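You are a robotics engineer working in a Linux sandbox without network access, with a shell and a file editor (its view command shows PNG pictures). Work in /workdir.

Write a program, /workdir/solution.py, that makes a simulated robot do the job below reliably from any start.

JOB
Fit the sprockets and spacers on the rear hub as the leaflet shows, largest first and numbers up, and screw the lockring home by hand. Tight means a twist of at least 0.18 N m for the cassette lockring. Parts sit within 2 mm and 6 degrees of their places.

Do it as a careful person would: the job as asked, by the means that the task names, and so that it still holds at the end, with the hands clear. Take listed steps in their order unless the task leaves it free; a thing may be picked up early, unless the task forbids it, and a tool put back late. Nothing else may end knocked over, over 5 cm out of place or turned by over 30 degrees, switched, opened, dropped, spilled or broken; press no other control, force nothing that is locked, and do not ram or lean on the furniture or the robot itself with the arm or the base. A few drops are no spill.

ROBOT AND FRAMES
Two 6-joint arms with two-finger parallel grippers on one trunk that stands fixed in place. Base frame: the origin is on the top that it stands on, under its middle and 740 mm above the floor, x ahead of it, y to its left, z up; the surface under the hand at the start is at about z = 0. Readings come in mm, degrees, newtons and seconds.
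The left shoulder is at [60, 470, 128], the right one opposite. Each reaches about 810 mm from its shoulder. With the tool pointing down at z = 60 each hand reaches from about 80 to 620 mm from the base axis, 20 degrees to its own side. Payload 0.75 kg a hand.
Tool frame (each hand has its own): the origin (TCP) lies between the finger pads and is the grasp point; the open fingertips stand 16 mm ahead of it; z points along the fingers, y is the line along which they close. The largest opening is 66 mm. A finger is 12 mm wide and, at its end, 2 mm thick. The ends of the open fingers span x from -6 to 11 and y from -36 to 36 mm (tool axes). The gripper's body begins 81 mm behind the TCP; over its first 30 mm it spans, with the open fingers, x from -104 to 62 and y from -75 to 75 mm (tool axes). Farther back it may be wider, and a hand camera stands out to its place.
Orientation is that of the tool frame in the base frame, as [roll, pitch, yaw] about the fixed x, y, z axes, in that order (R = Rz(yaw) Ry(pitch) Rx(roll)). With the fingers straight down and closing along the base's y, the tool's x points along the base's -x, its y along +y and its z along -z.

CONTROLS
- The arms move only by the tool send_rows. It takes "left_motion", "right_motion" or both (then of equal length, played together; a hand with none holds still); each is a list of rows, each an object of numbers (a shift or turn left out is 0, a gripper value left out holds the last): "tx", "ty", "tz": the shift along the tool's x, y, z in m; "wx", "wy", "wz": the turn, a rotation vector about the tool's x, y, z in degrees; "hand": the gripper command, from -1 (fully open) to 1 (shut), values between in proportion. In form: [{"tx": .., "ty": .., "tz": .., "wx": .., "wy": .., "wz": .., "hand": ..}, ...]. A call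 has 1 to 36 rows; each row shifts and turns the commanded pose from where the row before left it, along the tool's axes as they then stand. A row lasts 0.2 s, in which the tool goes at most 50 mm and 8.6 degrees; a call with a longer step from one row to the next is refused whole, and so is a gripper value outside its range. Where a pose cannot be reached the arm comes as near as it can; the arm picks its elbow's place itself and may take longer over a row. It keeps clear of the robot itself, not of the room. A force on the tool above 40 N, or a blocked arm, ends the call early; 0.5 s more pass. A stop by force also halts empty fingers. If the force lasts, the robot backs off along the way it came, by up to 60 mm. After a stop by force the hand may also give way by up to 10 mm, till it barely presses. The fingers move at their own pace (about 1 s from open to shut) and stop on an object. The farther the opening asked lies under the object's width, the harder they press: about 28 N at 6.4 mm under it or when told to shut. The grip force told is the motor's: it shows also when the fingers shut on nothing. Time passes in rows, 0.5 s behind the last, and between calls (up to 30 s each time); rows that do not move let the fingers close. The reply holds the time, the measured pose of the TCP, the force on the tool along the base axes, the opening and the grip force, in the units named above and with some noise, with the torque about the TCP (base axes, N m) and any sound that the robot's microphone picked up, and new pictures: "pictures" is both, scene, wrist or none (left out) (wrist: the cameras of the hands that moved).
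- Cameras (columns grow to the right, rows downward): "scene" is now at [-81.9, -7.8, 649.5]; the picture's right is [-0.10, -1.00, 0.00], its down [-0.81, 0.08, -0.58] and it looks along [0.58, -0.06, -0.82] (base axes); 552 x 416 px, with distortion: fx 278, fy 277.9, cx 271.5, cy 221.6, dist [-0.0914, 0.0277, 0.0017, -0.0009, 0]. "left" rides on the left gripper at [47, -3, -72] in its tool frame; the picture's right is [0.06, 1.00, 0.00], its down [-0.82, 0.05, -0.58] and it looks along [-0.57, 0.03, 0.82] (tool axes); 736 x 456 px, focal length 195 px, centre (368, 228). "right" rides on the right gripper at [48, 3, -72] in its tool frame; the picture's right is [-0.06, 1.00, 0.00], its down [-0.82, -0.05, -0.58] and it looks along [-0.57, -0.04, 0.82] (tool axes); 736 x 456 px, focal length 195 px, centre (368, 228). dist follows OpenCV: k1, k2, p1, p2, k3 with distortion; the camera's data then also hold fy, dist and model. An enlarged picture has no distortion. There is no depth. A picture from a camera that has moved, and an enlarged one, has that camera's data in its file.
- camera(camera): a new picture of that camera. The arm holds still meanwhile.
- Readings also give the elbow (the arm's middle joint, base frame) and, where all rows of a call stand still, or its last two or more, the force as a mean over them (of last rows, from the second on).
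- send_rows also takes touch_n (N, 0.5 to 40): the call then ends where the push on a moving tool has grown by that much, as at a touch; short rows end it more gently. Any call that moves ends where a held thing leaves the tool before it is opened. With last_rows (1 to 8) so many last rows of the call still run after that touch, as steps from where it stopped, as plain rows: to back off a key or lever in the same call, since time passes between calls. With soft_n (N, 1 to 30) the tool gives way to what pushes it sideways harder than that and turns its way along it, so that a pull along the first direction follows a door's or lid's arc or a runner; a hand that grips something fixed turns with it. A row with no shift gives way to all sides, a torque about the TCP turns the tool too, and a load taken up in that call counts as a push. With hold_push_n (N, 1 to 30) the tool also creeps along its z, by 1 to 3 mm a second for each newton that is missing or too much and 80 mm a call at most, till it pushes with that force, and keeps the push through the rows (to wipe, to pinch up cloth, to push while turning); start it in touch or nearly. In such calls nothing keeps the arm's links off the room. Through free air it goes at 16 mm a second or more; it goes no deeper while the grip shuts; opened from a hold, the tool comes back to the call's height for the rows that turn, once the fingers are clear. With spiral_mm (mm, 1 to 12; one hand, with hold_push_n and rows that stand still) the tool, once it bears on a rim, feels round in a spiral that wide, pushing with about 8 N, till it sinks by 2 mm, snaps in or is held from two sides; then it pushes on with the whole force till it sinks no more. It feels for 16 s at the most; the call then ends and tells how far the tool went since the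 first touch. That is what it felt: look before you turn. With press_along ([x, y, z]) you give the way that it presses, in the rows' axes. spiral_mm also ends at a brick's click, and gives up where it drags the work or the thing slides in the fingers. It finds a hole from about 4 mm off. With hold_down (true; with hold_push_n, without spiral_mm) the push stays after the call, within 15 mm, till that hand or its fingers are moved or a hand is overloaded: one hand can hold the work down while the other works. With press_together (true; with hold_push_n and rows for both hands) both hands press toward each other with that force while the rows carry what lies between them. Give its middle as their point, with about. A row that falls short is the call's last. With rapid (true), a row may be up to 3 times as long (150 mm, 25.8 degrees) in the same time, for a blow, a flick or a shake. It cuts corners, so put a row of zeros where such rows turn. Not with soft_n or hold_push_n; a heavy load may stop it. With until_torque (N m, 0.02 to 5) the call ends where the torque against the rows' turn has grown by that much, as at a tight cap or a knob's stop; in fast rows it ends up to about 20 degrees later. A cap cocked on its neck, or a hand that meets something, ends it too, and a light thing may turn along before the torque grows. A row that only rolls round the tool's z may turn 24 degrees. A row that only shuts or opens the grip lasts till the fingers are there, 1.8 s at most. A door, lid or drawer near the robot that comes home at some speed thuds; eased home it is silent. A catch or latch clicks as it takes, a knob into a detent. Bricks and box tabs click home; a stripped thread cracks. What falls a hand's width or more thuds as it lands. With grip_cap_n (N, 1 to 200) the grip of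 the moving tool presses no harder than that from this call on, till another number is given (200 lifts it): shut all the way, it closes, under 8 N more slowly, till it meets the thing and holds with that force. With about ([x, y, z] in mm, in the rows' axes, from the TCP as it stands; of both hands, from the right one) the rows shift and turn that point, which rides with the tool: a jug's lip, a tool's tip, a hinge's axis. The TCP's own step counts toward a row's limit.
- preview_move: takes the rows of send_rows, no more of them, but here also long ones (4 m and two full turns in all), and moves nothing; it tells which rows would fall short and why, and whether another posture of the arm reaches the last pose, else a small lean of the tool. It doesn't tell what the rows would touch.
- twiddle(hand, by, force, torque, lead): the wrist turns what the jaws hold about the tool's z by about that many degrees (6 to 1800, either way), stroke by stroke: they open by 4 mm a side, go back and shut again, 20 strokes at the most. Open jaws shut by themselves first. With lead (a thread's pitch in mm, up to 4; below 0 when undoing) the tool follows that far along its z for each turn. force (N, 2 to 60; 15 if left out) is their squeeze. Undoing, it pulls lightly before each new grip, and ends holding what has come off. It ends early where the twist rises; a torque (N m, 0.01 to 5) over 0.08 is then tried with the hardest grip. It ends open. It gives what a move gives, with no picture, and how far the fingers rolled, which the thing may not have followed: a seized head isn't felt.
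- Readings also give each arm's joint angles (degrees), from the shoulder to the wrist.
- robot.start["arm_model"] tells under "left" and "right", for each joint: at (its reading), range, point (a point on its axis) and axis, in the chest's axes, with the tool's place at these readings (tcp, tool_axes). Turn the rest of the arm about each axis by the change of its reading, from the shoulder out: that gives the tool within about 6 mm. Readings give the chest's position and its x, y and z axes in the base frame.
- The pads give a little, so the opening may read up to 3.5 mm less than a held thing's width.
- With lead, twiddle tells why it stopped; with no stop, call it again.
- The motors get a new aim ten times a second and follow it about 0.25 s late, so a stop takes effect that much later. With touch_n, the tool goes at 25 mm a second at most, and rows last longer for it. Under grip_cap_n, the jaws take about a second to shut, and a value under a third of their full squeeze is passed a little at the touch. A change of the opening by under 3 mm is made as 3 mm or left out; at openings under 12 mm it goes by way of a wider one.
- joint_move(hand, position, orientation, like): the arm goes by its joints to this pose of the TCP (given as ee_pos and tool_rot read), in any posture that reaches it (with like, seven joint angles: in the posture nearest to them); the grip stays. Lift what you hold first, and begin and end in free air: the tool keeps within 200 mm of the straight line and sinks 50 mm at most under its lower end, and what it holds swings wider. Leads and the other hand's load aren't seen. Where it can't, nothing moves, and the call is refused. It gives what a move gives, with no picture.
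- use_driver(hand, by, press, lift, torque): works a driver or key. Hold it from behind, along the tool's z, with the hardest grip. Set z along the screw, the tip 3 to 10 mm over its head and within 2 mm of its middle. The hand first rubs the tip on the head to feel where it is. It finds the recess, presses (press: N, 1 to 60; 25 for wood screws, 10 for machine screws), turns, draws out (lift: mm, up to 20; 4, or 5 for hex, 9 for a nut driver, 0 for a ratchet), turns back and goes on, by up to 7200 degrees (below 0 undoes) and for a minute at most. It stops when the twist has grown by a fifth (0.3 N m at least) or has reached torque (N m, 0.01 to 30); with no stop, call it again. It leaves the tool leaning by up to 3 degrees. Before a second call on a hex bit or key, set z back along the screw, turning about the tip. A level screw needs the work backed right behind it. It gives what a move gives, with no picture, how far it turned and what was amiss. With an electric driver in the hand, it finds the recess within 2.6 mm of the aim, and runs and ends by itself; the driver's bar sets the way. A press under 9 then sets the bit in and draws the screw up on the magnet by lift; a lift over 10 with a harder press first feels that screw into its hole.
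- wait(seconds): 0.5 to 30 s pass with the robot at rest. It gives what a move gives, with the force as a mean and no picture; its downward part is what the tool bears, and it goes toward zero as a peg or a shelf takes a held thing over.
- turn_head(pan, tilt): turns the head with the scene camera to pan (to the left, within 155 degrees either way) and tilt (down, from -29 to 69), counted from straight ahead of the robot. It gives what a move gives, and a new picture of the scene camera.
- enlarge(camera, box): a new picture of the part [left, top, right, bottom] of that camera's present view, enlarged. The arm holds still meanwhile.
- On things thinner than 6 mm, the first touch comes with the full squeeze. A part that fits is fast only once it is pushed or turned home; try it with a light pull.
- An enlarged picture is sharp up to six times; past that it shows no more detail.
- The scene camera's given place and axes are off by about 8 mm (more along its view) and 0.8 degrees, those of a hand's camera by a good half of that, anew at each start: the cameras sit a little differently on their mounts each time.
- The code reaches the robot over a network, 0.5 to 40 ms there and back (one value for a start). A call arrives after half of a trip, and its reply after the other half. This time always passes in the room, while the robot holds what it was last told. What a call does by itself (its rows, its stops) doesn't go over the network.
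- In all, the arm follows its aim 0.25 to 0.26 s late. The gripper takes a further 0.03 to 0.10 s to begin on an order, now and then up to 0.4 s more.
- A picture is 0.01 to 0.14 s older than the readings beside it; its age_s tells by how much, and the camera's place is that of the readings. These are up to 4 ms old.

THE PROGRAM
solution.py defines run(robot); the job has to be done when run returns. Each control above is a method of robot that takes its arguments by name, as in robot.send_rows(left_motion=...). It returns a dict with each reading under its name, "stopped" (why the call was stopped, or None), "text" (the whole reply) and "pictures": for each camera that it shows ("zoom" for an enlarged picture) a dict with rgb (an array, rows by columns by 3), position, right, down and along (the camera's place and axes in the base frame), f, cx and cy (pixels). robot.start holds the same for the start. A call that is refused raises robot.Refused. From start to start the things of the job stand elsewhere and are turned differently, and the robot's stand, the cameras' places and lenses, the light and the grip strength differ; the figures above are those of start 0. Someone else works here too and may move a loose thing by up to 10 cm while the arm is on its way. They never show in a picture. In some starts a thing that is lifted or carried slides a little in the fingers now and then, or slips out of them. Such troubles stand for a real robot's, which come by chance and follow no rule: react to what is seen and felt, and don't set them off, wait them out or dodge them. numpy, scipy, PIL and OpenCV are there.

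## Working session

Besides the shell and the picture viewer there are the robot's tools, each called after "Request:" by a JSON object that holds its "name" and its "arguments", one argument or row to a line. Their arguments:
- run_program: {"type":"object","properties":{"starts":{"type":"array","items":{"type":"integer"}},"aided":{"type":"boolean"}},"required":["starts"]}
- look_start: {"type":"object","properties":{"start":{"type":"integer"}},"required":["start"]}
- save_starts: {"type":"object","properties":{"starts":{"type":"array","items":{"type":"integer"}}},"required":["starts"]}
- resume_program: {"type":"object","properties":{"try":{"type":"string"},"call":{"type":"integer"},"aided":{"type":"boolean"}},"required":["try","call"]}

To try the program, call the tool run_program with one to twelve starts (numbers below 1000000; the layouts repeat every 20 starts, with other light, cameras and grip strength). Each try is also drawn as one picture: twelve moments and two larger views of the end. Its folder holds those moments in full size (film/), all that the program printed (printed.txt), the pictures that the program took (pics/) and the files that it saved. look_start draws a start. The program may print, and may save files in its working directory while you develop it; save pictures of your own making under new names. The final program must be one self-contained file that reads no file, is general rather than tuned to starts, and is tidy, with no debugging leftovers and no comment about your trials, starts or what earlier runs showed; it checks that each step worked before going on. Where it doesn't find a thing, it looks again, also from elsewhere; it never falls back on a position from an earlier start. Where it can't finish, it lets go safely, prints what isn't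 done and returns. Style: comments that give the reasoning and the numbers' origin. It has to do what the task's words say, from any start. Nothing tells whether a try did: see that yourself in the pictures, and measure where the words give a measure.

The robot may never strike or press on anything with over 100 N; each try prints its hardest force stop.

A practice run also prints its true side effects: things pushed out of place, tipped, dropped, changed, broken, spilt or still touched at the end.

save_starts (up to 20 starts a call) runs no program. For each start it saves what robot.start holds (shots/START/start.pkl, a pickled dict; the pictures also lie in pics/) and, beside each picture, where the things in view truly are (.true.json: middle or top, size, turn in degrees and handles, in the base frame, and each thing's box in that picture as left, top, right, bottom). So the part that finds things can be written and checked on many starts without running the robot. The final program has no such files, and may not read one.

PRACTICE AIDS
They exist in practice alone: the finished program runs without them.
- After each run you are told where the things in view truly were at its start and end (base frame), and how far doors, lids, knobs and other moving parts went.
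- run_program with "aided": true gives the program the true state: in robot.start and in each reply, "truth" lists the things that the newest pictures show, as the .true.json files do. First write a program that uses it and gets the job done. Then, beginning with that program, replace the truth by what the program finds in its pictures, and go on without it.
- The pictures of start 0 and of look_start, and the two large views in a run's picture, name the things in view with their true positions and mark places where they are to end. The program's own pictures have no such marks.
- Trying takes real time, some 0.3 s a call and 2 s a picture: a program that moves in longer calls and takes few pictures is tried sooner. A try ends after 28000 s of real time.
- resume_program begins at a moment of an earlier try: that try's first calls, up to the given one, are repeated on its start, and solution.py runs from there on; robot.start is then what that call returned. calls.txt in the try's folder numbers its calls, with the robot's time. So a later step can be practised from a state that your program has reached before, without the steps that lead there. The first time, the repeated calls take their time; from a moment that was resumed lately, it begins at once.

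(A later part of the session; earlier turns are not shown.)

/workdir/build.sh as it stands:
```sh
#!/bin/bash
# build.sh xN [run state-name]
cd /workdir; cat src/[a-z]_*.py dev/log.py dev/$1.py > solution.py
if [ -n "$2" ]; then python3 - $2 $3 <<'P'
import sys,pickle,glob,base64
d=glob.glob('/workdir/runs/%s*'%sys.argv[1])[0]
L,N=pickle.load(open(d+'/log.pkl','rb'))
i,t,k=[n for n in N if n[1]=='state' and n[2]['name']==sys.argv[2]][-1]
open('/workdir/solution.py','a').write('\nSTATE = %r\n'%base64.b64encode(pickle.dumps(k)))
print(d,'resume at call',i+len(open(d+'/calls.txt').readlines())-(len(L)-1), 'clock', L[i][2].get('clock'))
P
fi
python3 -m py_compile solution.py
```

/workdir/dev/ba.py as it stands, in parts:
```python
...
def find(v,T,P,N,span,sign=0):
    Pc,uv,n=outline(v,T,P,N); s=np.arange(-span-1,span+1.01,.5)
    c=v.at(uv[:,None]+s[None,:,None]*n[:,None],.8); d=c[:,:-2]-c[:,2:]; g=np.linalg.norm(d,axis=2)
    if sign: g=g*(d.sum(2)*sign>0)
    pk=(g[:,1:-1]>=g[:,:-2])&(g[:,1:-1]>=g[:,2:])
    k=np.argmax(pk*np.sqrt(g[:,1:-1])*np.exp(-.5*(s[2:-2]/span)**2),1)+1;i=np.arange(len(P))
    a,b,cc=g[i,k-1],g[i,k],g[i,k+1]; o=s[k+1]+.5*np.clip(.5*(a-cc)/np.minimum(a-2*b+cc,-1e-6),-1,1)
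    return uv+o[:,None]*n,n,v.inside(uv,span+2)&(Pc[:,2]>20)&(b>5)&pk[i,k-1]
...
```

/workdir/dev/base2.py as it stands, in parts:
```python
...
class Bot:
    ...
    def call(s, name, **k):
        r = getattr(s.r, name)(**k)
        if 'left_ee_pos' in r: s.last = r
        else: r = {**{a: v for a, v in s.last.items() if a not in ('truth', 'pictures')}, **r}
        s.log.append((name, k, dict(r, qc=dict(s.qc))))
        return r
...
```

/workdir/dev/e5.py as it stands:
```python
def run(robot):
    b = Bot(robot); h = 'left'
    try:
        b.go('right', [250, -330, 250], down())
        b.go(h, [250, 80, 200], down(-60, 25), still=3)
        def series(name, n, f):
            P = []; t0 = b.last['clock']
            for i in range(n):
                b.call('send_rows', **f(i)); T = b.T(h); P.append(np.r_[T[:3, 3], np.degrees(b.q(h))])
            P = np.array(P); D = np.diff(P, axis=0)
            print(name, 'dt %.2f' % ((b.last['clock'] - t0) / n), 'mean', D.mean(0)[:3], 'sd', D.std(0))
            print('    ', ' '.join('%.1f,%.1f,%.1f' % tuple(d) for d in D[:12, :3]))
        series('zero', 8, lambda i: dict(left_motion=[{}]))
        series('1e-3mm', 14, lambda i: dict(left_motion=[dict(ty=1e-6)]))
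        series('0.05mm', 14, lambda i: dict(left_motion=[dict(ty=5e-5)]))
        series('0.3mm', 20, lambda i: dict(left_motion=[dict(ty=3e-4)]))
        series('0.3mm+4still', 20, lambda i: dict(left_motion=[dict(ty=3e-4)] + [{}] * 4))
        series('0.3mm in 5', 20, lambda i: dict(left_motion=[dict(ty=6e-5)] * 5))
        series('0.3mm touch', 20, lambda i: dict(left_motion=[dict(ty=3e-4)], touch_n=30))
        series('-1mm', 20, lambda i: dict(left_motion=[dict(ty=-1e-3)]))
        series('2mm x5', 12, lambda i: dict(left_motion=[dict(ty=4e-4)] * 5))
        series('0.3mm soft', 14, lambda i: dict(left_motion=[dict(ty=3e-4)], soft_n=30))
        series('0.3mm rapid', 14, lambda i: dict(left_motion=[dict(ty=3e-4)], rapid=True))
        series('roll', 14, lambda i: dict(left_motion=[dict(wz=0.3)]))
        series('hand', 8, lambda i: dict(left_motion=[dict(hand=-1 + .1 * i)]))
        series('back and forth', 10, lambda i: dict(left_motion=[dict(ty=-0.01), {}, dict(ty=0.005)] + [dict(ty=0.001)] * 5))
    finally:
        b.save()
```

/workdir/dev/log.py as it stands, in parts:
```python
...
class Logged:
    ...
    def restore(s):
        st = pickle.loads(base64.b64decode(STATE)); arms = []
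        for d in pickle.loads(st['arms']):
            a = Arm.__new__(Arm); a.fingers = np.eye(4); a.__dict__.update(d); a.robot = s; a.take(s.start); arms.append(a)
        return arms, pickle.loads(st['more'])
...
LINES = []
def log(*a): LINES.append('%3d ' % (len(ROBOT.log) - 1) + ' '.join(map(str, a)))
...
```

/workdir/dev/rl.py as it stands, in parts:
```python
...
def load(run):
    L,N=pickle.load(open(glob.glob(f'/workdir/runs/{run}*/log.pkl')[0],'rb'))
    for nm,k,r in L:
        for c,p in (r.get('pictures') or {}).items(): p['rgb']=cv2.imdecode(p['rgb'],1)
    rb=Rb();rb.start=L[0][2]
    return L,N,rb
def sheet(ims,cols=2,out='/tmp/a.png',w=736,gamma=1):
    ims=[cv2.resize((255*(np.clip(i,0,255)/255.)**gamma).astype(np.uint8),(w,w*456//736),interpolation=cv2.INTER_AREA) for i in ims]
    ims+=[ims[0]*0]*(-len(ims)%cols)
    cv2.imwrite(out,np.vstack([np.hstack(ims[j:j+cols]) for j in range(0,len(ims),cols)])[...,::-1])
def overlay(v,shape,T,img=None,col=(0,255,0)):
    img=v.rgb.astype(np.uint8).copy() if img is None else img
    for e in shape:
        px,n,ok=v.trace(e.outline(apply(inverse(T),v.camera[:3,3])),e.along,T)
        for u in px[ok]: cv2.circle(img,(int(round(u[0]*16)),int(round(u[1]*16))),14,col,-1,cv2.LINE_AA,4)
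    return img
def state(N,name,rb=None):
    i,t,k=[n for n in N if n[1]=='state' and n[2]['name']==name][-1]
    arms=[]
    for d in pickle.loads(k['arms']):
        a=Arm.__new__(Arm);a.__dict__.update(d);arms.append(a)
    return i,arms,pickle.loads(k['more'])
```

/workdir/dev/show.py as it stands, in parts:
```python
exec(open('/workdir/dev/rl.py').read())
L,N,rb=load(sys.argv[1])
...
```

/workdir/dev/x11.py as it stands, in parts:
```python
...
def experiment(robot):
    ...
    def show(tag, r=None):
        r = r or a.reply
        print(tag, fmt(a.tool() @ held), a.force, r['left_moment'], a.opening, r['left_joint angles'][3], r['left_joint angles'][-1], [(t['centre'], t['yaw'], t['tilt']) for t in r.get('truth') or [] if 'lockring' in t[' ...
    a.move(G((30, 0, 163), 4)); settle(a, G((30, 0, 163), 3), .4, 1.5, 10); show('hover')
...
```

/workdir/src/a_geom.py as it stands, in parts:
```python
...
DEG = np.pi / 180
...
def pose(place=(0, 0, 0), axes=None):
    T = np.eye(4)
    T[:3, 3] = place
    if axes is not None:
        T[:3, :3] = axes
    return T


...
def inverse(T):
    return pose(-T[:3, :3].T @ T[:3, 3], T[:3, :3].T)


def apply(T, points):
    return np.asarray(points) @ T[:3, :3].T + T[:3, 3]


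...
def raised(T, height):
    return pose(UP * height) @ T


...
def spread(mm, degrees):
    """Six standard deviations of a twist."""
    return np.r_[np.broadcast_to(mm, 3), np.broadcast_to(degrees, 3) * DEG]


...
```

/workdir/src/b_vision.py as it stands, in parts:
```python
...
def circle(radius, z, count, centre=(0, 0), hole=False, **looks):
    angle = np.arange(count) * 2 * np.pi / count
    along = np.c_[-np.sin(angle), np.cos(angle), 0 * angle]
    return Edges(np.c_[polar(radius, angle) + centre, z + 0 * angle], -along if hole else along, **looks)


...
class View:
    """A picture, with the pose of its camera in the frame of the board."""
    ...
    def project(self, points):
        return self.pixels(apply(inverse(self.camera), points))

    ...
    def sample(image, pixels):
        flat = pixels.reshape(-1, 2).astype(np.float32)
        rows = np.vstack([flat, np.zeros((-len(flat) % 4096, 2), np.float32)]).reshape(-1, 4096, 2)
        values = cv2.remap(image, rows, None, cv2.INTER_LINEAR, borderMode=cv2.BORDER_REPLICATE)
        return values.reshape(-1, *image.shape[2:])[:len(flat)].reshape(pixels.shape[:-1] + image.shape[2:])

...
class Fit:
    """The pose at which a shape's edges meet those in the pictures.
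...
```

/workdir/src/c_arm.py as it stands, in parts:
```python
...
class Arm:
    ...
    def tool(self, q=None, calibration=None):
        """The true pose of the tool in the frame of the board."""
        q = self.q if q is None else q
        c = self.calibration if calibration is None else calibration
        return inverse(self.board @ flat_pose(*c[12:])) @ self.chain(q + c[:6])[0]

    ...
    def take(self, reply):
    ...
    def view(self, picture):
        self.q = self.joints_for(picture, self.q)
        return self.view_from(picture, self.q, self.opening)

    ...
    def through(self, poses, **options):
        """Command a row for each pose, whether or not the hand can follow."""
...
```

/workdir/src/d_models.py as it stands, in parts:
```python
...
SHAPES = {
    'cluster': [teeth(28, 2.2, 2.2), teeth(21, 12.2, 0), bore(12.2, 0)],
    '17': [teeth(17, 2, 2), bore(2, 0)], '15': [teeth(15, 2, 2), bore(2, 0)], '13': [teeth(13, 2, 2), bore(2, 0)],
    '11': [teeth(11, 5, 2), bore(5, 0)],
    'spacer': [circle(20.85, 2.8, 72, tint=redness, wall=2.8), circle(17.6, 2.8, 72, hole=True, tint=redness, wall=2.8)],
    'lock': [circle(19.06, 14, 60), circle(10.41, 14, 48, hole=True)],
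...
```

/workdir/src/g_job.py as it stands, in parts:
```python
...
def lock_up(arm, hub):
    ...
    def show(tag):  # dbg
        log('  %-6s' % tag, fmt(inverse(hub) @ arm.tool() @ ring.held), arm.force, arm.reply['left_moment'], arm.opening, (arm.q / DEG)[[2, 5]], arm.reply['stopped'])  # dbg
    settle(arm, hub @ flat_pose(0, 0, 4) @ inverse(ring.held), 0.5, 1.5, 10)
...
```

Request:
{"name": "run_program", "arguments": {
  "starts": [0,1,2,6,8,9],
  "aided": true
}}

```text
start 0: the program ran to its end; ended at 255 s after 148 calls; force stops 0; side effects: cs is still touched; picture: runs/026_start0/film.png
truly, at the start (base frame, mm): sprocket cluster middle [385.0, 195.0, 54.0], turned -90.0 degrees; spacer ring middle [260.0, 245.0, 50.0], turned -90.0 degrees; seventeen-tooth sprocket middle [400.0, -195.0, 49.0], turned -90.0 degrees; spacer ring middle [260.0, 177.0, 50.0], turned -90.0 degrees; fifteen-tooth sprocket middle [275.0, -95.0, 49.0], turned -90.0 degrees; spacer ring middle [260.0, 109.0, 50.0], turned -90.0 degrees; thirteen-tooth sprocket middle [395.0, -90.0, 49.0], turned -90.0 degrees; collared sprocket middle [275.0, -190.0, 51.0], turned -90.0 degrees; cassette lockring middle [258.0, 20.0, 37.0], turned -90.0 degrees; rear hub middle [370.0, 20.0, 92.0], turned -90.0 degrees; cassette work board middle [340.0, 20.0, 26.0], turned -90.0 degrees; cassette leaflet middle [609.0, 77.0, 133.0], turned -84.0 degrees
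truly, at the end (base frame, mm): sprocket cluster middle [371.0, 21.0, 128.0], turned -90.0 degrees; spacer ring middle [260.0, 245.0, 50.0], turned -90.0 degrees; seventeen-tooth sprocket middle [372.0, 21.0, 160.0], turned -90.0 degrees; spacer ring middle [260.0, 177.0, 50.0], turned -90.0 degrees; fifteen-tooth sprocket middle [275.0, -95.0, 49.0], turned -90.0 degrees; spacer ring middle [370.0, 21.0, 135.0], turned -102.0 degrees; thirteen-tooth sprocket middle [395.0, -90.0, 49.0], turned -90.0 degrees; collared sprocket middle [275.0, -190.0, 51.0], turned -90.0 degrees; cassette lockring middle [258.0, 20.0, 37.0], turned -90.0 degrees; rear hub middle [371.0, 20.0, 92.0], turned -90.0 degrees; cassette work board middle [340.0, 20.0, 26.0], turned -90.0 degrees; cassette leaflet middle [609.0, 77.0, 133.0], turned -84.0 degrees
148 TROUBLE the 17 does not go on

start 1: the program ran to its end; ended at 434 s after 265 calls; force stops 0; side effects: cs lock is still touched; picture: runs/026_start1/film.png
truly, at the start (base frame, mm): sprocket cluster middle [335.0, 245.0, 54.0], turned -90.0 degrees; spacer ring middle [210.0, 295.0, 50.0], turned -90.0 degrees; seventeen-tooth sprocket middle [350.0, -145.0, 49.0], turned -90.0 degrees; spacer ring middle [210.0, 227.0, 50.0], turned -90.0 degrees; fifteen-tooth sprocket middle [225.0, -45.0, 49.0], turned -90.0 degrees; spacer ring middle [210.0, 159.0, 50.0], turned -90.0 degrees; thirteen-tooth sprocket middle [345.0, -40.0, 49.0], turned -90.0 degrees; collared sprocket middle [225.0, -140.0, 51.0], turned -90.0 degrees; cassette lockring middle [208.0, 70.0, 37.0], turned -90.0 degrees; rear hub middle [320.0, 70.0, 92.0], turned -90.0 degrees; cassette work board middle [290.0, 70.0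, 26.0], turned -90.0 degrees; cassette leaflet middle [582.0, 90.0, 133.0], turned -87.0 degrees
truly, at the end (base frame, mm): sprocket cluster middle [320.0, 71.0, 128.0], turned -90.0 degrees; spacer ring middle [321.0, 70.0, 145.0], turned -106.0 degrees; seventeen-tooth sprocket middle [321.0, 71.0, 138.0], turned -91.0 degrees; spacer ring middle [320.0, 70.0, 140.0], turned -106.0 degrees; fifteen-tooth sprocket middle [321.0, 70.0, 143.0], turned -91.0 degrees; spacer ring middle [320.0, 70.0, 135.0], turned -106.0 degrees; thirteen-tooth sprocket middle [321.0, 70.0, 147.0], turned -91.0 degrees; collared sprocket middle [320.0, 70.0, 151.0], turned -91.0 degrees; cassette lockring middle [207.0, 70.0, 162.0], turned -90.0 degrees; rear hub middle [321.0, 70.0, 92.0], turned -90.0 degrees; cassette work board middle [290.0, 70.0, 26.0], turned -90.0 degrees; cassette leaflet middle [582.0, 90.0, 133.0], turned -87.0 degrees; spares tin middle [610.0, -415.0, 28.0], turned -96.0 degrees
265 TROUBLE the lock is not seen in the fingers

start 2: the program ran to its end; ended at 406 s after 248 calls; force stops 0; side effects: none; picture: runs/026_start2/film.png
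truly, at the start (base frame, mm): sprocket cluster middle [285.0, 195.0, 54.0], turned -90.0 degrees; spacer ring middle [160.0, 245.0, 50.0], turned -90.0 degrees; seventeen-tooth sprocket middle [300.0, -195.0, 49.0], turned -90.0 degrees; spacer ring middle [160.0, 177.0, 50.0], turned -90.0 degrees; fifteen-tooth sprocket middle [175.0, -95.0, 49.0], turned -90.0 degrees; spacer ring middle [160.0, 109.0, 50.0], turned -90.0 degrees; thirteen-tooth sprocket middle [295.0, -90.0, 49.0], turned -90.0 degrees; collared sprocket middle [175.0, -190.0, 51.0], turned -90.0 degrees; cassette lockring middle [158.0, 20.0, 37.0], turned -90.0 degrees; rear hub middle [270.0, 20.0, 92.0], turned -90.0 degrees; cassette leaflet middle [515.0, 39.0, 133.0], turned -98.0 degrees; cassette work board middle [240.0, 20.0, 26.0], turned -90.0 degrees
truly, at the end (base frame, mm): sprocket cluster middle [270.0, 20.0, 128.0], turned -90.0 degrees; spacer ring middle [270.0, 21.0, 145.0], turned -115.0 degrees; seventeen-tooth sprocket middle [270.0, 20.0, 138.0], turned -90.0 degrees; spacer ring middle [270.0, 20.0, 140.0], turned -115.0 degrees; fifteen-tooth sprocket middle [270.0, 20.0, 143.0], turned -90.0 degrees; spacer ring middle [270.0, 20.0, 135.0], turned -115.0 degrees; thirteen-tooth sprocket middle [270.0, 21.0, 147.0], turned -90.0 degrees; collared sprocket middle [270.0, 21.0, 151.0], turned -90.0 degrees; cassette lockring middle [158.0, 20.0, 37.0], turned -90.0 degrees; cassette work board middle [240.0, 20.0, 26.0], turned -90.0 degrees; rear hub middle [270.0, 20.0, 92.0], turned -90.0 degrees; cassette leaflet middle [515.0, 39.0, 133.0], turned -98.0 degrees; spares tin middle [560.0, -465.0, 28.0], turned -96.0 degrees
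248 TROUBLE the lockring is not where it was

start 6: the program ran to its end; ended at 140 s after 77 calls; force stops 0; side effects: cs spacer is still touched; picture: runs/026_start6/film.png
truly, at the start (base frame, mm): sprocket cluster middle [385.0, 245.0, 54.0], turned -90.0 degrees; spacer ring middle [260.0, 295.0, 50.0], turned -90.0 degrees; seventeen-tooth sprocket middle [400.0, -145.0, 49.0], turned -90.0 degrees; spacer ring middle [260.0, 227.0, 50.0], turned -90.0 degrees; fifteen-tooth sprocket middle [275.0, -45.0, 49.0], turned -90.0 degrees; spacer ring middle [260.0, 159.0, 50.0], turned -90.0 degrees; thirteen-tooth sprocket middle [395.0, -40.0, 49.0], turned -90.0 degrees; collared sprocket middle [275.0, -140.0, 51.0], turned -90.0 degrees; cassette lockring middle [258.0, 70.0, 37.0], turned -90.0 degrees; rear hub middle [370.0, 70.0, 92.0], turned -90.0 degrees; cassette work board middle [340.0, 70.0, 26.0], turned -90.0 degrees; cassette leaflet middle [639.0, 178.0, 133.0], turned -91.0 degrees
truly, at the end (base frame, mm): sprocket cluster middle [370.0, 70.0, 128.0], turned -89.0 degrees; spacer ring middle [260.0, 295.0, 50.0], turned -90.0 degrees; seventeen-tooth sprocket middle [400.0, -145.0, 49.0], turned -90.0 degrees; spacer ring middle [260.0, 227.0, 50.0], turned -90.0 degrees; fifteen-tooth sprocket middle [275.0, -45.0, 49.0], turned -90.0 degrees; spacer ring middle [370.0, 70.0, 147.0], turned -98.0 degrees; thirteen-tooth sprocket middle [395.0, -40.0, 49.0], turned -90.0 degrees; collared sprocket middle [275.0, -140.0, 51.0], turned -90.0 degrees; cassette lockring middle [258.0, 70.0, 37.0], turned -90.0 degrees; rear hub middle [370.0, 70.0, 92.0], turned -90.0 degrees; cassette work board middle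 [340.0, 70.0, 26.0], turned -90.0 degrees; cassette leaflet middle [639.0, 178.0, 133.0], turned -91.0 degrees
 77 TROUBLE the spacer is not seen in the fingers

start 8: the program ran to its end; ended at 238 s after 139 calls; force stops 0; side effects: cs spacer is still touched; picture: runs/026_start8/film.png
truly, at the start (base frame, mm): sprocket cluster middle [285.0, 245.0, 54.0], turned -90.0 degrees; spacer ring middle [160.0, 295.0, 50.0], turned -90.0 degrees; seventeen-tooth sprocket middle [300.0, -145.0, 49.0], turned -90.0 degrees; spacer ring middle [160.0, 227.0, 50.0], turned -90.0 degrees; fifteen-tooth sprocket middle [175.0, -45.0, 49.0], turned -90.0 degrees; spacer ring middle [160.0, 159.0, 50.0], turned -90.0 degrees; thirteen-tooth sprocket middle [295.0, -40.0, 49.0], turned -90.0 degrees; collared sprocket middle [175.0, -140.0, 51.0], turned -90.0 degrees; cassette lockring middle [158.0, 70.0, 37.0], turned -90.0 degrees; rear hub middle [270.0, 70.0, 92.0], turned -90.0 degrees; cassette work board middle [240.0, 70.0, 26.0], turned -90.0 degrees; cassette leaflet middle [501.0, 50.0, 133.0], turned -88.0 degrees
truly, at the end (base frame, mm): sprocket cluster middle [270.0, 70.0, 128.0], turned -90.0 degrees; spacer ring middle [160.0, 295.0, 50.0], turned -90.0 degrees; seventeen-tooth sprocket middle [270.0, 70.0, 138.0], turned -89.0 degrees; spacer ring middle [270.0, 70.0, 145.0], turned -108.0 degrees; fifteen-tooth sprocket middle [175.0, -45.0, 49.0], turned -90.0 degrees; spacer ring middle [270.0, 70.0, 135.0], turned -106.0 degrees; thirteen-tooth sprocket middle [295.0, -40.0, 49.0], turned -90.0 degrees; collared sprocket middle [175.0, -140.0, 51.0], turned -90.0 degrees; cassette lockring middle [158.0,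 70.0, 37.0], turned -90.0 degrees; rear hub middle [270.0, 70.0, 92.0], turned -90.0 degrees; cassette work board middle [240.0, 70.0, 26.0], turned -90.0 degrees; cassette leaflet middle [501.0, 50.0, 133.0], turned -88.0 degrees; spares tin middle [560.0, -415.0, 28.0], turned -96.0 degrees
139 TROUBLE the spacer is not seen in the fingers

start 9: the program ran to its end; ended at 423 s after 259 calls; force stops 1, the hardest at 40 N; side effects: cs lock is still touched; picture: runs/026_start9/film.png
truly, at the start (base frame, mm): sprocket cluster middle [335.0, 195.0, 54.0], turned -90.0 degrees; spacer ring middle [210.0, 245.0, 50.0], turned -90.0 degrees; seventeen-tooth sprocket middle [350.0, -195.0, 49.0], turned -90.0 degrees; spacer ring middle [210.0, 177.0, 50.0], turned -90.0 degrees; fifteen-tooth sprocket middle [225.0, -95.0, 49.0], turned -90.0 degrees; spacer ring middle [210.0, 109.0, 50.0], turned -90.0 degrees; thirteen-tooth sprocket middle [345.0, -90.0, 49.0], turned -90.0 degrees; collared sprocket middle [225.0, -190.0, 51.0], turned -90.0 degrees; cassette lockring middle [208.0, 20.0, 37.0], turned -90.0 degrees; rear hub middle [320.0, 20.0, 92.0], turned -90.0 degrees; cassette work board middle [290.0, 20.0, 26.0], turned -90.0 degrees; cassette leaflet middle [554.0, -27.0, 133.0], turned -85.0 degrees
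truly, at the end (base frame, mm): sprocket cluster middle [321.0, 21.0, 128.0], turned -91.0 degrees; spacer ring middle [321.0, 21.0, 145.0], turned -105.0 degrees; seventeen-tooth sprocket middle [321.0, 21.0, 138.0], turned -91.0 degrees; spacer ring middle [321.0, 21.0, 140.0], turned -105.0 degrees; fifteen-tooth sprocket middle [321.0, 21.0, 143.0], turned -90.0 degrees; spacer ring middle [321.0, 21.0, 135.0], turned -106.0 degrees; thirteen-tooth sprocket middle [321.0, 21.0, 147.0], turned -90.0 degrees; collared sprocket middle [321.0, 21.0, 151.0], turned -90.0 degrees; cassette lockring middle [320.0, 21.0, 158.0], turned -73.0 degrees; rear hub middle [320.0, 21.0, 92.0], turned -90.0 degrees; cassette work board middle [290.0, 20.0, 26.0], turned -90.0 degrees; cassette leaflet middle [554.0, -27.0, 133.0], turned -85.0 degrees; spares tin middle [610.0, -465.0, 28.0], turned -96.0 degrees
259 TROUBLE the left arm was stopped: stopped in row 5 (left hand): the force on the tool passed its limit at 40 N (the readings are from after the stop); the commanded pose is now the measured one
```

```bash
cd /workdir; tail -n 42 runs/026_start0/lines.txt | cut -c1-125 | head -32; echo; tail -n 12 runs/026_start6/lines.txt | cut -c1-125; echo; tail -n 8 runs/026_start8/lines.txt | cut -c1-125; for s in 1 2 9; do echo; sed -n '/== lock/,$p' runs/026_start$s/lines.txt | cut -c1-150; done
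```

```text
 90  SEATED   [29.41 -0.61 133.72 | 0.3 -0.3 0.0] sh 0.78 134
 92 == 17 headings 21 21 preferred 21
 95  located  [60.33 -215.27 48.41 | 0.1 -0.1 -0.1] sh 0.97
104  held     [58.89 -216.10 49.95 | -0.3 2.5 2.4] sh 0.91 moved [-1.19 -0.84  2.14 -0.31  2.5   2.42] 65.0
104    tip corner [ 21.54   7.21 -13.47]
107  held     [56.77 -216.66 173.97 | -0.8 2.9 2.2] sh 0.82 moved [ 0.02 -0.01 -0.12  0.08  0.17 -0.  ] 65.0
110  held     [24.89 -1.03 166.63 | 3.6 -10.1 -1.9] sh 0.86 moved [-1.96 -0.71  1.81  0.06 -1.71 -1.47] 64.1
110  hub      [29.70 -0.18 153.01 | 0.0 -0.0 -0.1] sh 0.66
111   down   [-1.20 -0.21 -0.83 | -0.3 -9.4 0.5] [-0.23  0.52  8.2 ]
112   slide  [-0.83 -0.04 -0.95 | -0.5 -9.5 0.6] [-3.73 -1.01  7.5 ]
113   level  [-0.75 0.30 -1.25 | -0.2 -0.7 0.7] [-9.61 -8.04  2.2 ]
114   push   [-0.73 0.27 -1.23 | -0.2 -0.6 0.7] [-2.   -1.26  5.9 ]
115  held     [28.48 -0.51 152.07 | 1.2 -5.3 0.4] sh 0.80 moved [-0.36 -0.09  0.23  1.15 -4.65 -0.28] 64.1
118  held     [28.23 -1.58 161.78 | 2.7 -8.5 0.1] sh 0.76 moved [-0.01  0.03  0.05  0.14 -0.11  0.01] 64.1
118  hub      [29.57 -0.16 153.03 | -0.0 0.0 -0.0] sh 0.77
119   down   [-3.15 0.76 -0.23 | -0.2 -9.5 0.5] [1.59 3.78 6.7 ]
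120   slide  [-1.15 0.09 -0.23 | 0.3 -9.3 0.2] [-6.25 -4.42  1.1 ]
121   level  [0.53 -0.03 0.69 | 0.6 -0.7 0.4] [-7.28 -5.95  0.4 ]
122   push   [-0.40 0.02 0.92 | 0.4 -0.6 0.4] [-5.42 -6.14 -0.6 ]
123  held     [29.18 -0.15 153.90 | 0.8 -1.4 0.3] sh 0.74 moved [ 0.01 -0.05 -0.04  0.24 -0.93 -0.09] 64.1
126  held     [26.46 -0.65 162.50 | 3.3 -8.3 -0.0] sh 0.80 moved [ 0.01  0.02 -0.02 -0.04  0.13  0.  ] 64.1
126  hub      [29.48 0.02 153.02 | 0.0 0.0 0.1] sh 0.70
127   down   [-3.38 -0.63 0.11 | 0.2 -9.0 -0.0] [-1.7  -1.05  1.6 ]
128   slide  [-0.48 0.02 -0.72 | -0.0 -9.3 0.2] [-5.76 -3.43  2.2 ]
129   level  [0.16 -0.76 1.05 | 0.0 -0.8 0.6] [-6.59 -6.65 -0.4 ]
130   push   [0.38 -0.70 0.85 | 0.1 -0.8 0.4] [ 0.12 -1.34  2.5 ]
131  held     [29.98 -0.69 153.88 | -0.5 1.5 0.4] sh 0.63 moved [-0.1   0.01  0.16 -0.79  2.19 -0.02] 64.1
134  held     [26.88 -1.46 167.53 | 3.6 -8.6 -0.1] sh 0.85 moved [-0.06 -0.01  0.02  0.06  0.   -0.03] 64.1
134  hub      [29.48 0.03 153.02 | 0.0 0.0 -0.0] sh 0.74
135   down   [-2.02 0.70 3.14 | 0.4 -9.3 -0.1] [0.68 0.91 2.7 ]
136   slide  [0.30 0.10 0.49 | 0.2 -9.4 0.3] [-1.25  0.38  0.5 ]
137   level  [1.03 0.42 0.74 | 0.2 -0.2 0.0] [-7.47 -5.87 -1.1 ]

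 58  located  [-79.79 89.32 48.23 | -0.0 0.0 0.0] sh 0.77
 66  held     [-79.09 89.02 48.70 | -0.7 -0.3 -0.0] sh 0.88 moved [ 0.7  -0.25  0.54 -0.67 -0.3  -0.02] 40.2
 66    tip corner [-2.39  0.53 -2.93]
 69  held     [-79.43 88.23 178.19 | -1.1 0.9 -0.5] sh 0.98 moved [ 0.05  0.   -0.09 -0.06  1.19 -0.02] 40.2
 72  held     [27.58 -1.42 163.23 | -1.8 -11.1 0.3] sh 0.94 moved [-0.12 -0.04  0.08  0.88 -2.62 -0.  ] 40.2
 72  hub      [30.32 -0.07 153.01 | 0.0 -0.0 0.0] sh 0.42
 73   down   [-1.50 -0.94 0.10 | 0.1 -9.4 -0.0] [-0.32  0.01  7.9 ]
 74   slide  [0.42 0.68 -6.90 | 0.4 -8.9 0.1] [-2.19  1.75  1.1 ]
 75   level  [0.13 0.36 -6.65 | 0.1 -0.1 0.1] [-6.78  5.29 -2.4 ]
 76   push   [0.11 0.36 -6.97 | 0.1 -0.0 0.2] [-0.27 -0.5   0.6 ]
 77  held     [29.74 -0.97 147.48 | -0.1 -6.7 0.2] sh 0.44 moved [-0.22 -0.14  1.28 -0.18 -6.66  0.04] 40.2
 77 TROUBLE the spacer is not seen in the fingers

134  held     [26.79 0.26 162.56 | -4.3 -8.1 -0.0] sh 0.78 moved [ 0.01  0.04 -0.01 -0.47 -0.23  0.05] 40.3
134  hub      [30.69 -0.45 153.01 | -0.0 -0.0 -0.0] sh 0.46
135   down   [-0.46 0.47 -1.47 | 0.1 -9.6 0.0] [ 1.46 -1.41  5.8 ]
136   slide  [0.97 0.29 -4.48 | 0.1 -9.3 0.0] [-3.27  2.64  0.3 ]
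137   level  [0.55 0.44 -7.38 | 0.1 -0.0 -0.0] [-3.6   4.48 -1.9 ]
138   push   [0.28 0.24 -8.47 | 0.1 -0.1 0.1] [ 1.2  -0.87  1.3 ]
139  held     [30.16 -0.42 144.12 | -0.4 -0.3 0.1] sh 0.45 moved [ 0.07 -0.05 -0.38 -0.43 -0.12  0.04] 40.3
139 TROUBLE the spacer is not seen in the fingers

253 == lock
256  located  [-81.24 0.46 30.34 | -0.0 -0.2 0.0] sh 0.63
265  held     [-83.50 1.26 155.11 | 0.8 0.7 0.4] sh 0.44 moved [ 0.39 -2.15  0.97  0.26 -0.17  0.  ] 37.7
265 TROUBLE the lock is not seen in the fingers

245 == lock
248  located  [-81.94 0.23 30.49 | 0.1 -0.3 2.3] sh 0.38
248 TROUBLE the lockring is not where it was

244 == lock
247  located  [-81.92 -0.06 30.45 | 0.1 -0.3 0.0] sh 0.62
255  held     [-83.85 0.58 157.14 | 1.0 1.4 -9.0] sh 0.49 moved [ 0.11 -1.48  1.24  0.26  0.63 -8.68] 37.6
257  held     [32.33 0.60 159.24 | -0.5 -1.2 0.1] sh 0.66 moved [ 0.28 -0.13 -0.49 -0.19 -1.44  0.  ] 37.6
258   hover  [0.25 0.33 4.44 | -0.1 0.1 0.1] [-5.2 10.1 -4.4] [-0.16, -0.18, 0.05] 37.6 [47.03 87.74] None
259 TROUBLE the left arm was stopped: stopped in row 5 (left hand): the force on the tool passed its limit at 40 N (the readings are from after the st
```

```bash
cd /workdir && cat > /tmp/t.py <<'P'
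exec(open('/workdir/dev/rl.py').read())
L,N,rb=load('026_start9')
i,(R,A),k=state(N,'cal')
for j in range(257,len(L)):
    nm,kk,r=L[j]
    if 'left_ee_pos' in r and nm!='enlarge':
        A.take(r); print(j,apply(A.tool(),(0,0,16)),A.force,r['left_moment'],r['left_joint angles'],r['text'][r['text'].find('stopped'):][:300] if r['stopped'] else '')
        print([{a:round(b,4) for a,b in row.items()} for row in kk['left_motion']][:3])
for j in (247,255,257):print([(t['centre'],t['tilt'],t['yaw']) for t in L[j][2]['truth'] if 'lockring' in t['name']])
ims=[]
for run in ('026_start1','026_start2','026_start9'):
    L,N,rb=load(run)
    for j,t,k in N:
        if t=='fit' and k['poses'][0][0]=='lock':
            p=L[j][2]['pictures']['zoom'];v=View(p,k['cam']);ims.append(overlay(v,SHAPES['lock'],k['poses'][0][1]))
sheet(ims,3,w=500)
P
python3 /tmp/t.py
```

```text
258 [ 31.95   1.54 168.66] [-5.2 10.1 -4.4] [-0.16, -0.18, 0.05] [59.5, 34.3, 0.0, 47.8, 1.8, 96.2, 87.8] 
[{'tx': 0.0007, 'ty': 0.0002, 'tz': 0.0008, 'wx': -0.4874, 'wy': 0.7031, 'wz': 0.0325}, {'tx': 0.0004, 'ty': 0.0002, 'tz': 0.0012, 'wx': -0.5115, 'wy': 0.3941, 'wz': 0.0441}, {}]
259 [ 31.27   0.9  163.98] [ 0.7  0.1 -0.2] [0.11, 0.13, -0.03] [59.6, 34.3, 0.0, 48.6, 1.6, 95.5, 87.4] stopped in row 5 (left hand): the force on the tool passed its limit at 40 N (the readings are from after the stop); the commanded pose is now the measured one
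[{'tx': 0.0017, 'ty': 0.0008, 'tz': 0.005, 'wx': -0.434, 'wy': -0.2646, 'wz': 0.2855}, {'tx': 0.0, 'ty': 0.0003, 'tz': -0.001, 'wx': 0.2928, 'wy': -0.0122, 'wz': 0.0014}, {'tx': 0.0, 'ty': 0.0002, 'tz': -0.0009, 'wx': 0.2762, 'wy': -0.0115, 'wz': 0.001}]
[([208.0, 20.0, 37.0], 0, -90.0)]
[([207.0, 21.0, 163.0], 1, -90.0)]
[([322.0, 21.0, 166.0], 1, -81.0)]
```

View /tmp/a.png

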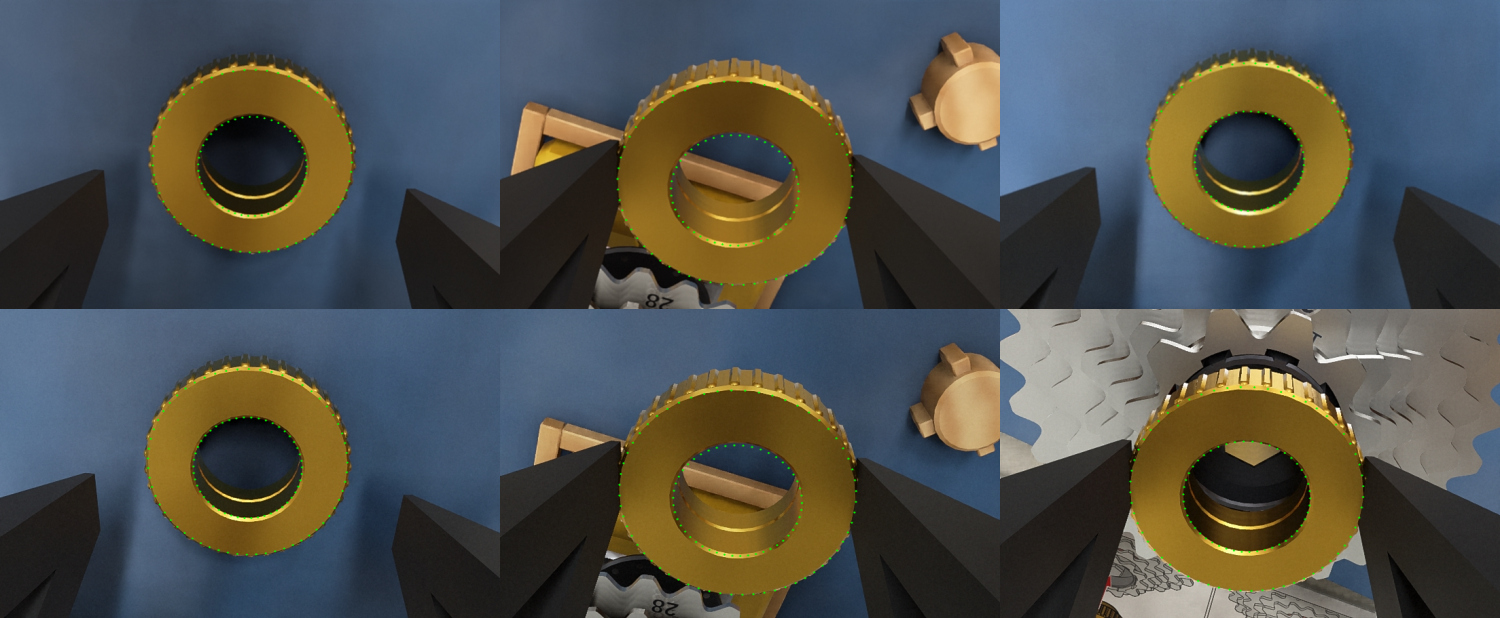

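```bash
cd /workdir && cat > /tmp/t.py <<'P'
exec(open('/workdir/dev/rl.py').read())
rows=[]
for run in ('026_start1','026_start2','026_start9','025_start0','025_start4'):
    L,N,rb=load(run)
    for j,t,k in N:
        if t=='fit' and k['poses'][0][0]=='lock':
            p=L[j][2]['pictures']['zoom'];v=View(p,k['cam']);T=k['poses'][0][1]
            eye=apply(inverse(T),v.camera[:3,3]);a0=np.arctan2(eye[1],eye[0])
            r=np.arange(8,23,.04);a=a0+np.linspace(-np.pi,np.pi,260)
            P3=np.dstack([np.outer(np.cos(a),r),np.outer(np.sin(a),r),np.full((len(a),len(r)),14.)])
            im=v.sample(v.rgb,v.project(apply(T,P3))).astype(np.uint8).copy()
            for q in (10,11,12,18,19,20): im[:12,int((q-8)/.04)]=(255,0,0)
            rows.append(im)
rows=rows[:12];rows+=[rows[0]*0]*(12-len(rows))
cv2.imwrite('/tmp/a.png',np.vstack([np.hstack(rows[i:i+4]) for i in (0,4,8)])[...,::-1])
P
python3 /tmp/t.py
cat > dev/x12.py <<'P'
def experiment(robot):
    (R, L), k = robot.restore(); a = L
    a.take(robot.wait(seconds=0.5)); a.aim = a.q.copy()
    T = a.tool()
    for z in np.arange(1, 13, 1.0):
        try: a.through([raised(T, -z)], rest=3)
        except Trouble as e: log(str(e)[:100])
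        r = robot.enlarge(camera='left', box=[268, 100, 468, 300]) if z % 2 == 0 else {}
        log(z, apply(a.tool(), (0, 0, 16)), a.force, a.reply['left_moment'], a.opening, '%.1f' % (a.q[5] / DEG), [(t['centre'], t['yaw'], t['tilt']) for t in r.get('truth') or [] if 'lockring' in t['name']])
    print('\n'.join(LINES))
P
./build.sh x12 026_start9 cal
```

```text
/workdir/runs/026_start9 resume at call 32 clock 72.2
```

View /tmp/a.png

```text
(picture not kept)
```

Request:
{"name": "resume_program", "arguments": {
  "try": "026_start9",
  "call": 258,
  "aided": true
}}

```text
start 9: the program ran to its end; ended at 439 s after 19 calls; force stops 0; side effects: cs lock is still touched; picture: runs/027_start9/film.png
truly, at the start (base frame, mm): sprocket cluster middle [335.0, 195.0, 54.0], turned -90.0 degrees; spacer ring middle [210.0, 245.0, 50.0], turned -90.0 degrees; seventeen-tooth sprocket middle [350.0, -195.0, 49.0], turned -90.0 degrees; spacer ring middle [210.0, 177.0, 50.0], turned -90.0 degrees; fifteen-tooth sprocket middle [225.0, -95.0, 49.0], turned -90.0 degrees; spacer ring middle [210.0, 109.0, 50.0], turned -90.0 degrees; thirteen-tooth sprocket middle [345.0, -90.0, 49.0], turned -90.0 degrees; collared sprocket middle [225.0, -190.0, 51.0], turned -90.0 degrees; cassette lockring middle [208.0, 20.0, 37.0], turned -90.0 degrees; rear hub middle [320.0, 20.0, 92.0], turned -90.0 degrees; cassette work board middle [290.0, 20.0, 26.0], turned -90.0 degrees; cassette leaflet middle [554.0, -27.0, 133.0], turned -85.0 degrees
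truly, at the end (base frame, mm): sprocket cluster middle [320.0, 21.0, 128.0], turned -90.0 degrees; spacer ring middle [321.0, 21.0, 145.0], turned -105.0 degrees; seventeen-tooth sprocket middle [320.0, 21.0, 138.0], turned -90.0 degrees; spacer ring middle [320.0, 21.0, 140.0], turned -105.0 degrees; fifteen-tooth sprocket middle [320.0, 21.0, 143.0], turned -90.0 degrees; spacer ring middle [320.0, 21.0, 135.0], turned -105.0 degrees; thirteen-tooth sprocket middle [321.0, 21.0, 147.0], turned -90.0 degrees; collared sprocket middle [321.0, 21.0, 151.0], turned -90.0 degrees; cassette lockring middle [320.0, 21.0, 158.0], turned -75.0 degrees; rear hub middle [320.0, 21.0, 92.0], turned -90.0 degrees; cassette work board middle [290.0, 20.0, 26.0], turned -90.0 degrees; cassette leaflet middle [554.0, -27.0, 133.0], turned -85.0 degrees; spares tin middle [610.0, -465.0, 28.0], turned -96.0 degrees
  2 1.0 [ 32.05   1.54 168.76] [-5.3  7.3 -3.5] [-0.11, -0.13, 0.0] 37.6 87.7 []
  4 2.0 [ 32.14   1.56 167.17] [ 3.8 -5.6  2.9] [0.11, 0.14, -0.01] 37.6 87.7 [([321.0, 22.0, 162.0], -81.0, 1)]
  5 3.0 [ 31.75   1.26 166.97] [ 3.9 -5.3  2.8] [0.12, 0.17, -0.03] 37.6 87.8 []
  7 4.0 [ 32.07   1.49 164.38] [ 4.7 -6.9  2.6] [0.08, 0.11, 0.0] 37.6 87.7 [([321.0, 22.0, 159.0], -76.0, 1)]
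  8 5.0 [ 31.99   1.26 163.57] [ 4.2 -7.5  3.5] [0.27, 0.16, 0.03] 37.6 87.8 []
 10 6.0 [ 31.99   1.26 163.47] [ 5.3 -9.   7.1] [0.33, 0.21, -0.05] 37.6 87.8 [([320.0, 21.0, 158.0], -75.0, 0)]
 11 7.0 [ 32.     1.24 163.46] [ 2.3 -5.4  5.4] [0.33, 0.19, 0.03] 37.6 87.8 []
 13 8.0 [ 32.1    1.24 163.46] [ 4.6 -6.6  8.7] [0.33, 0.27, -0.02] 37.6 87.7 [([320.0, 21.0, 158.0], -75.0, 0)]
 14 9.0 [ 32.11   1.21 163.35] [ 5.2 -6.9  8.3] [0.37, 0.26, 0.0] 37.6 87.7 []
 16 10.0 [ 32.13   1.29 163.34] [ 1.1 -3.1  5.8] [0.21, 0.04, 0.01] 37.6 87.7 [([320.0, 21.0, 158.0], -75.0, 0)]
 17 11.0 [ 32.1    1.17 163.34] [ 3.2 -5.7  9.1] [0.2, 0.01, 0.01] 37.6 87.7 []
 19 12.0 [ 32.1    1.17 163.34] [ 0.1 -0.8  7.3] [0.15, 0.01, -0.03] 37.6 87.6 [([320.0, 21.0, 158.0], -75.0, 0)]
 19 DONE
```

```bash
cd /workdir && cat > /tmp/t.py <<'P'
exec(open('/workdir/dev/rl.py').read())
D=[]
for run in ('026_start1','026_start2','026_start9','025_start0','025_start4'):
    L,N,rb=load(run); i,arms,k=state(N,'cal'); A=[a for a in arms if a.side=='left'][0]
    for j,t,k in N:
        if t=='fit' and k['poses'][0][0]=='lock':
            p=L[j][2]['pictures']['zoom']
            r=[x[2] for x in L[:j+1] if 'left_opening' in x[2]][-1];A.take(r);v=A.view(p)
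            D.append((v,k['poses'][0][1],A.tool(),A.opening))
def gold(rgb): return 2.5*(rgb[...,0]-rgb[...,2])/(rgb.sum(-1)+40)
def test(shape,show=False):
    S=[]
    for v,T,tool,op in D:
        f=Fit([(v,shape)],T,spread(3,6) if op<40 else spread((3,3,.7),.5),(2,1.2,.7,.4,.4));S.append(f.share)
        if show: print('  %.2f'%f.share, apply(inverse(tool)@f.pose,(0,0,14)) if op<40 else f.pose[:3,3], (f.pose[:3,2]@tool[:3,:3])[:2]/DEG)
    return np.mean(S),np.min(S)
best=[]
for ro in (18.9,19.0,19.15,19.3):
  for ri in (10.9,11.0,11.1,11.2):
    best.append((test([circle(ro,14,60),circle(ri,14,48,hole=True)]),ro,ri))
print(sorted(best)[-3:])
_,ro,ri=max(best);test([circle(ro,14,60),circle(ri,14,48,hole=True)],1)
best=[]
for ro,zo in ((19.0,14),(19.4,13.5),(19.6,13.4)):
  for ri,zi in ((10.4,13.4),(10.5,13.5),(10.6,13.5)):
    best.append((test([circle(ro,zo,60),circle(ri,zi,48,hole=True)]),ro,zo,ri,zi))
print(sorted(best)[-3:])
_,ro,zo,ri,zi=max(best);test([circle(ro,zo,60),circle(ri,zi,48,hole=True)],1)
P
python3 /tmp/t.py
```

```text
[((np.float64(0.6651268579739827), np.float64(0.40860215053763443)), 19.0, 10.9), ((np.float64(0.6990673835441225), np.float64(0.3978494623655914)), 19.0, 11.0), ((np.float64(0.7118433945483273), np.float64(0.3870967741935484)), 18.9, 10.9)]
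  0.93 [-81.62   0.31  31.3 ] [0.27 0.49]
  0.60 [ 2.04  0.2  12.48] [-0.13 -1.17]
  0.82 [-81.92   0.26  31.31] [-0.06  0.  ]
  0.94 [-82.06  -0.12  31.28] [-0.01  0.39]
  0.70 [ 1.18 -0.05 12.22] [-0.56 -0.62]
  0.81 [ 1.17 -0.06 12.3 ] [-0.72 -0.4 ]
  0.55 [-83.1    1.37  31.85] [0.57 0.04]
  0.44 [-0.55  0.38 10.94] [1.3  1.27]
  0.80 [-1.08  0.1  11.3 ] [-0.08 -0.66]
  0.87 [-0.23  0.09 11.08] [-0.52  0.01]
  0.74 [-81.46   0.38  31.19] [0.34 0.22]
  0.39 [-0.13  0.38 11.19] [2.68 1.48]
  0.89 [ 0.19 -0.12  9.93] [-0.75  0.01]
  0.49 [ 0.69  0.38 10.06] [0.37 2.65]
[((np.float64(0.8037711576661473), np.float64(0.5092592592592593)), 19.0, 14, 10.5, 13.5), ((np.float64(0.8130866252714304), np.float64(0.6018518518518519)), 19.0, 14, 10.4, 13.4), ((np.float64(0.8260655463921343), np.float64(0.7634408602150538)), 19.6, 13.4, 10.5, 13.5)]
  0.79 [-81.15   0.45  29.96] [0.05 0.57]
  0.83 [ 1.49  0.21 13.61] [ 0.01 -0.72]
  0.78 [-81.43   0.32  30.04] [-0.05  0.05]
  0.82 [-81.65  -0.01  30.11] [-0.28  0.45]
  0.81 [ 0.6  -0.08 13.35] [-0.17 -0.58]
  0.88 [ 0.55 -0.06 13.46] [-0.42 -0.41]
  0.81 [-82.17   0.49  29.35] [0.   0.06]
  0.83 [-1.78  0.18 12.52] [ 1.19 -0.57]
  0.76 [-1.43  0.16 11.99] [ 0.31 -0.79]
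  0.91 [-0.82  0.17 12.12] [ 0.06 -0.13]
  0.84 [-81.26  -0.01  29.95] [0.07 0.26]
  0.84 [-0.55 -0.1  11.2 ] [-0.25 -0.02]
  0.79 [-0.3  -0.12 10.69] [-0.99 -0.14]
  0.88 [-0.08 -0.14 11.14] [-0.18 -0.27]
```

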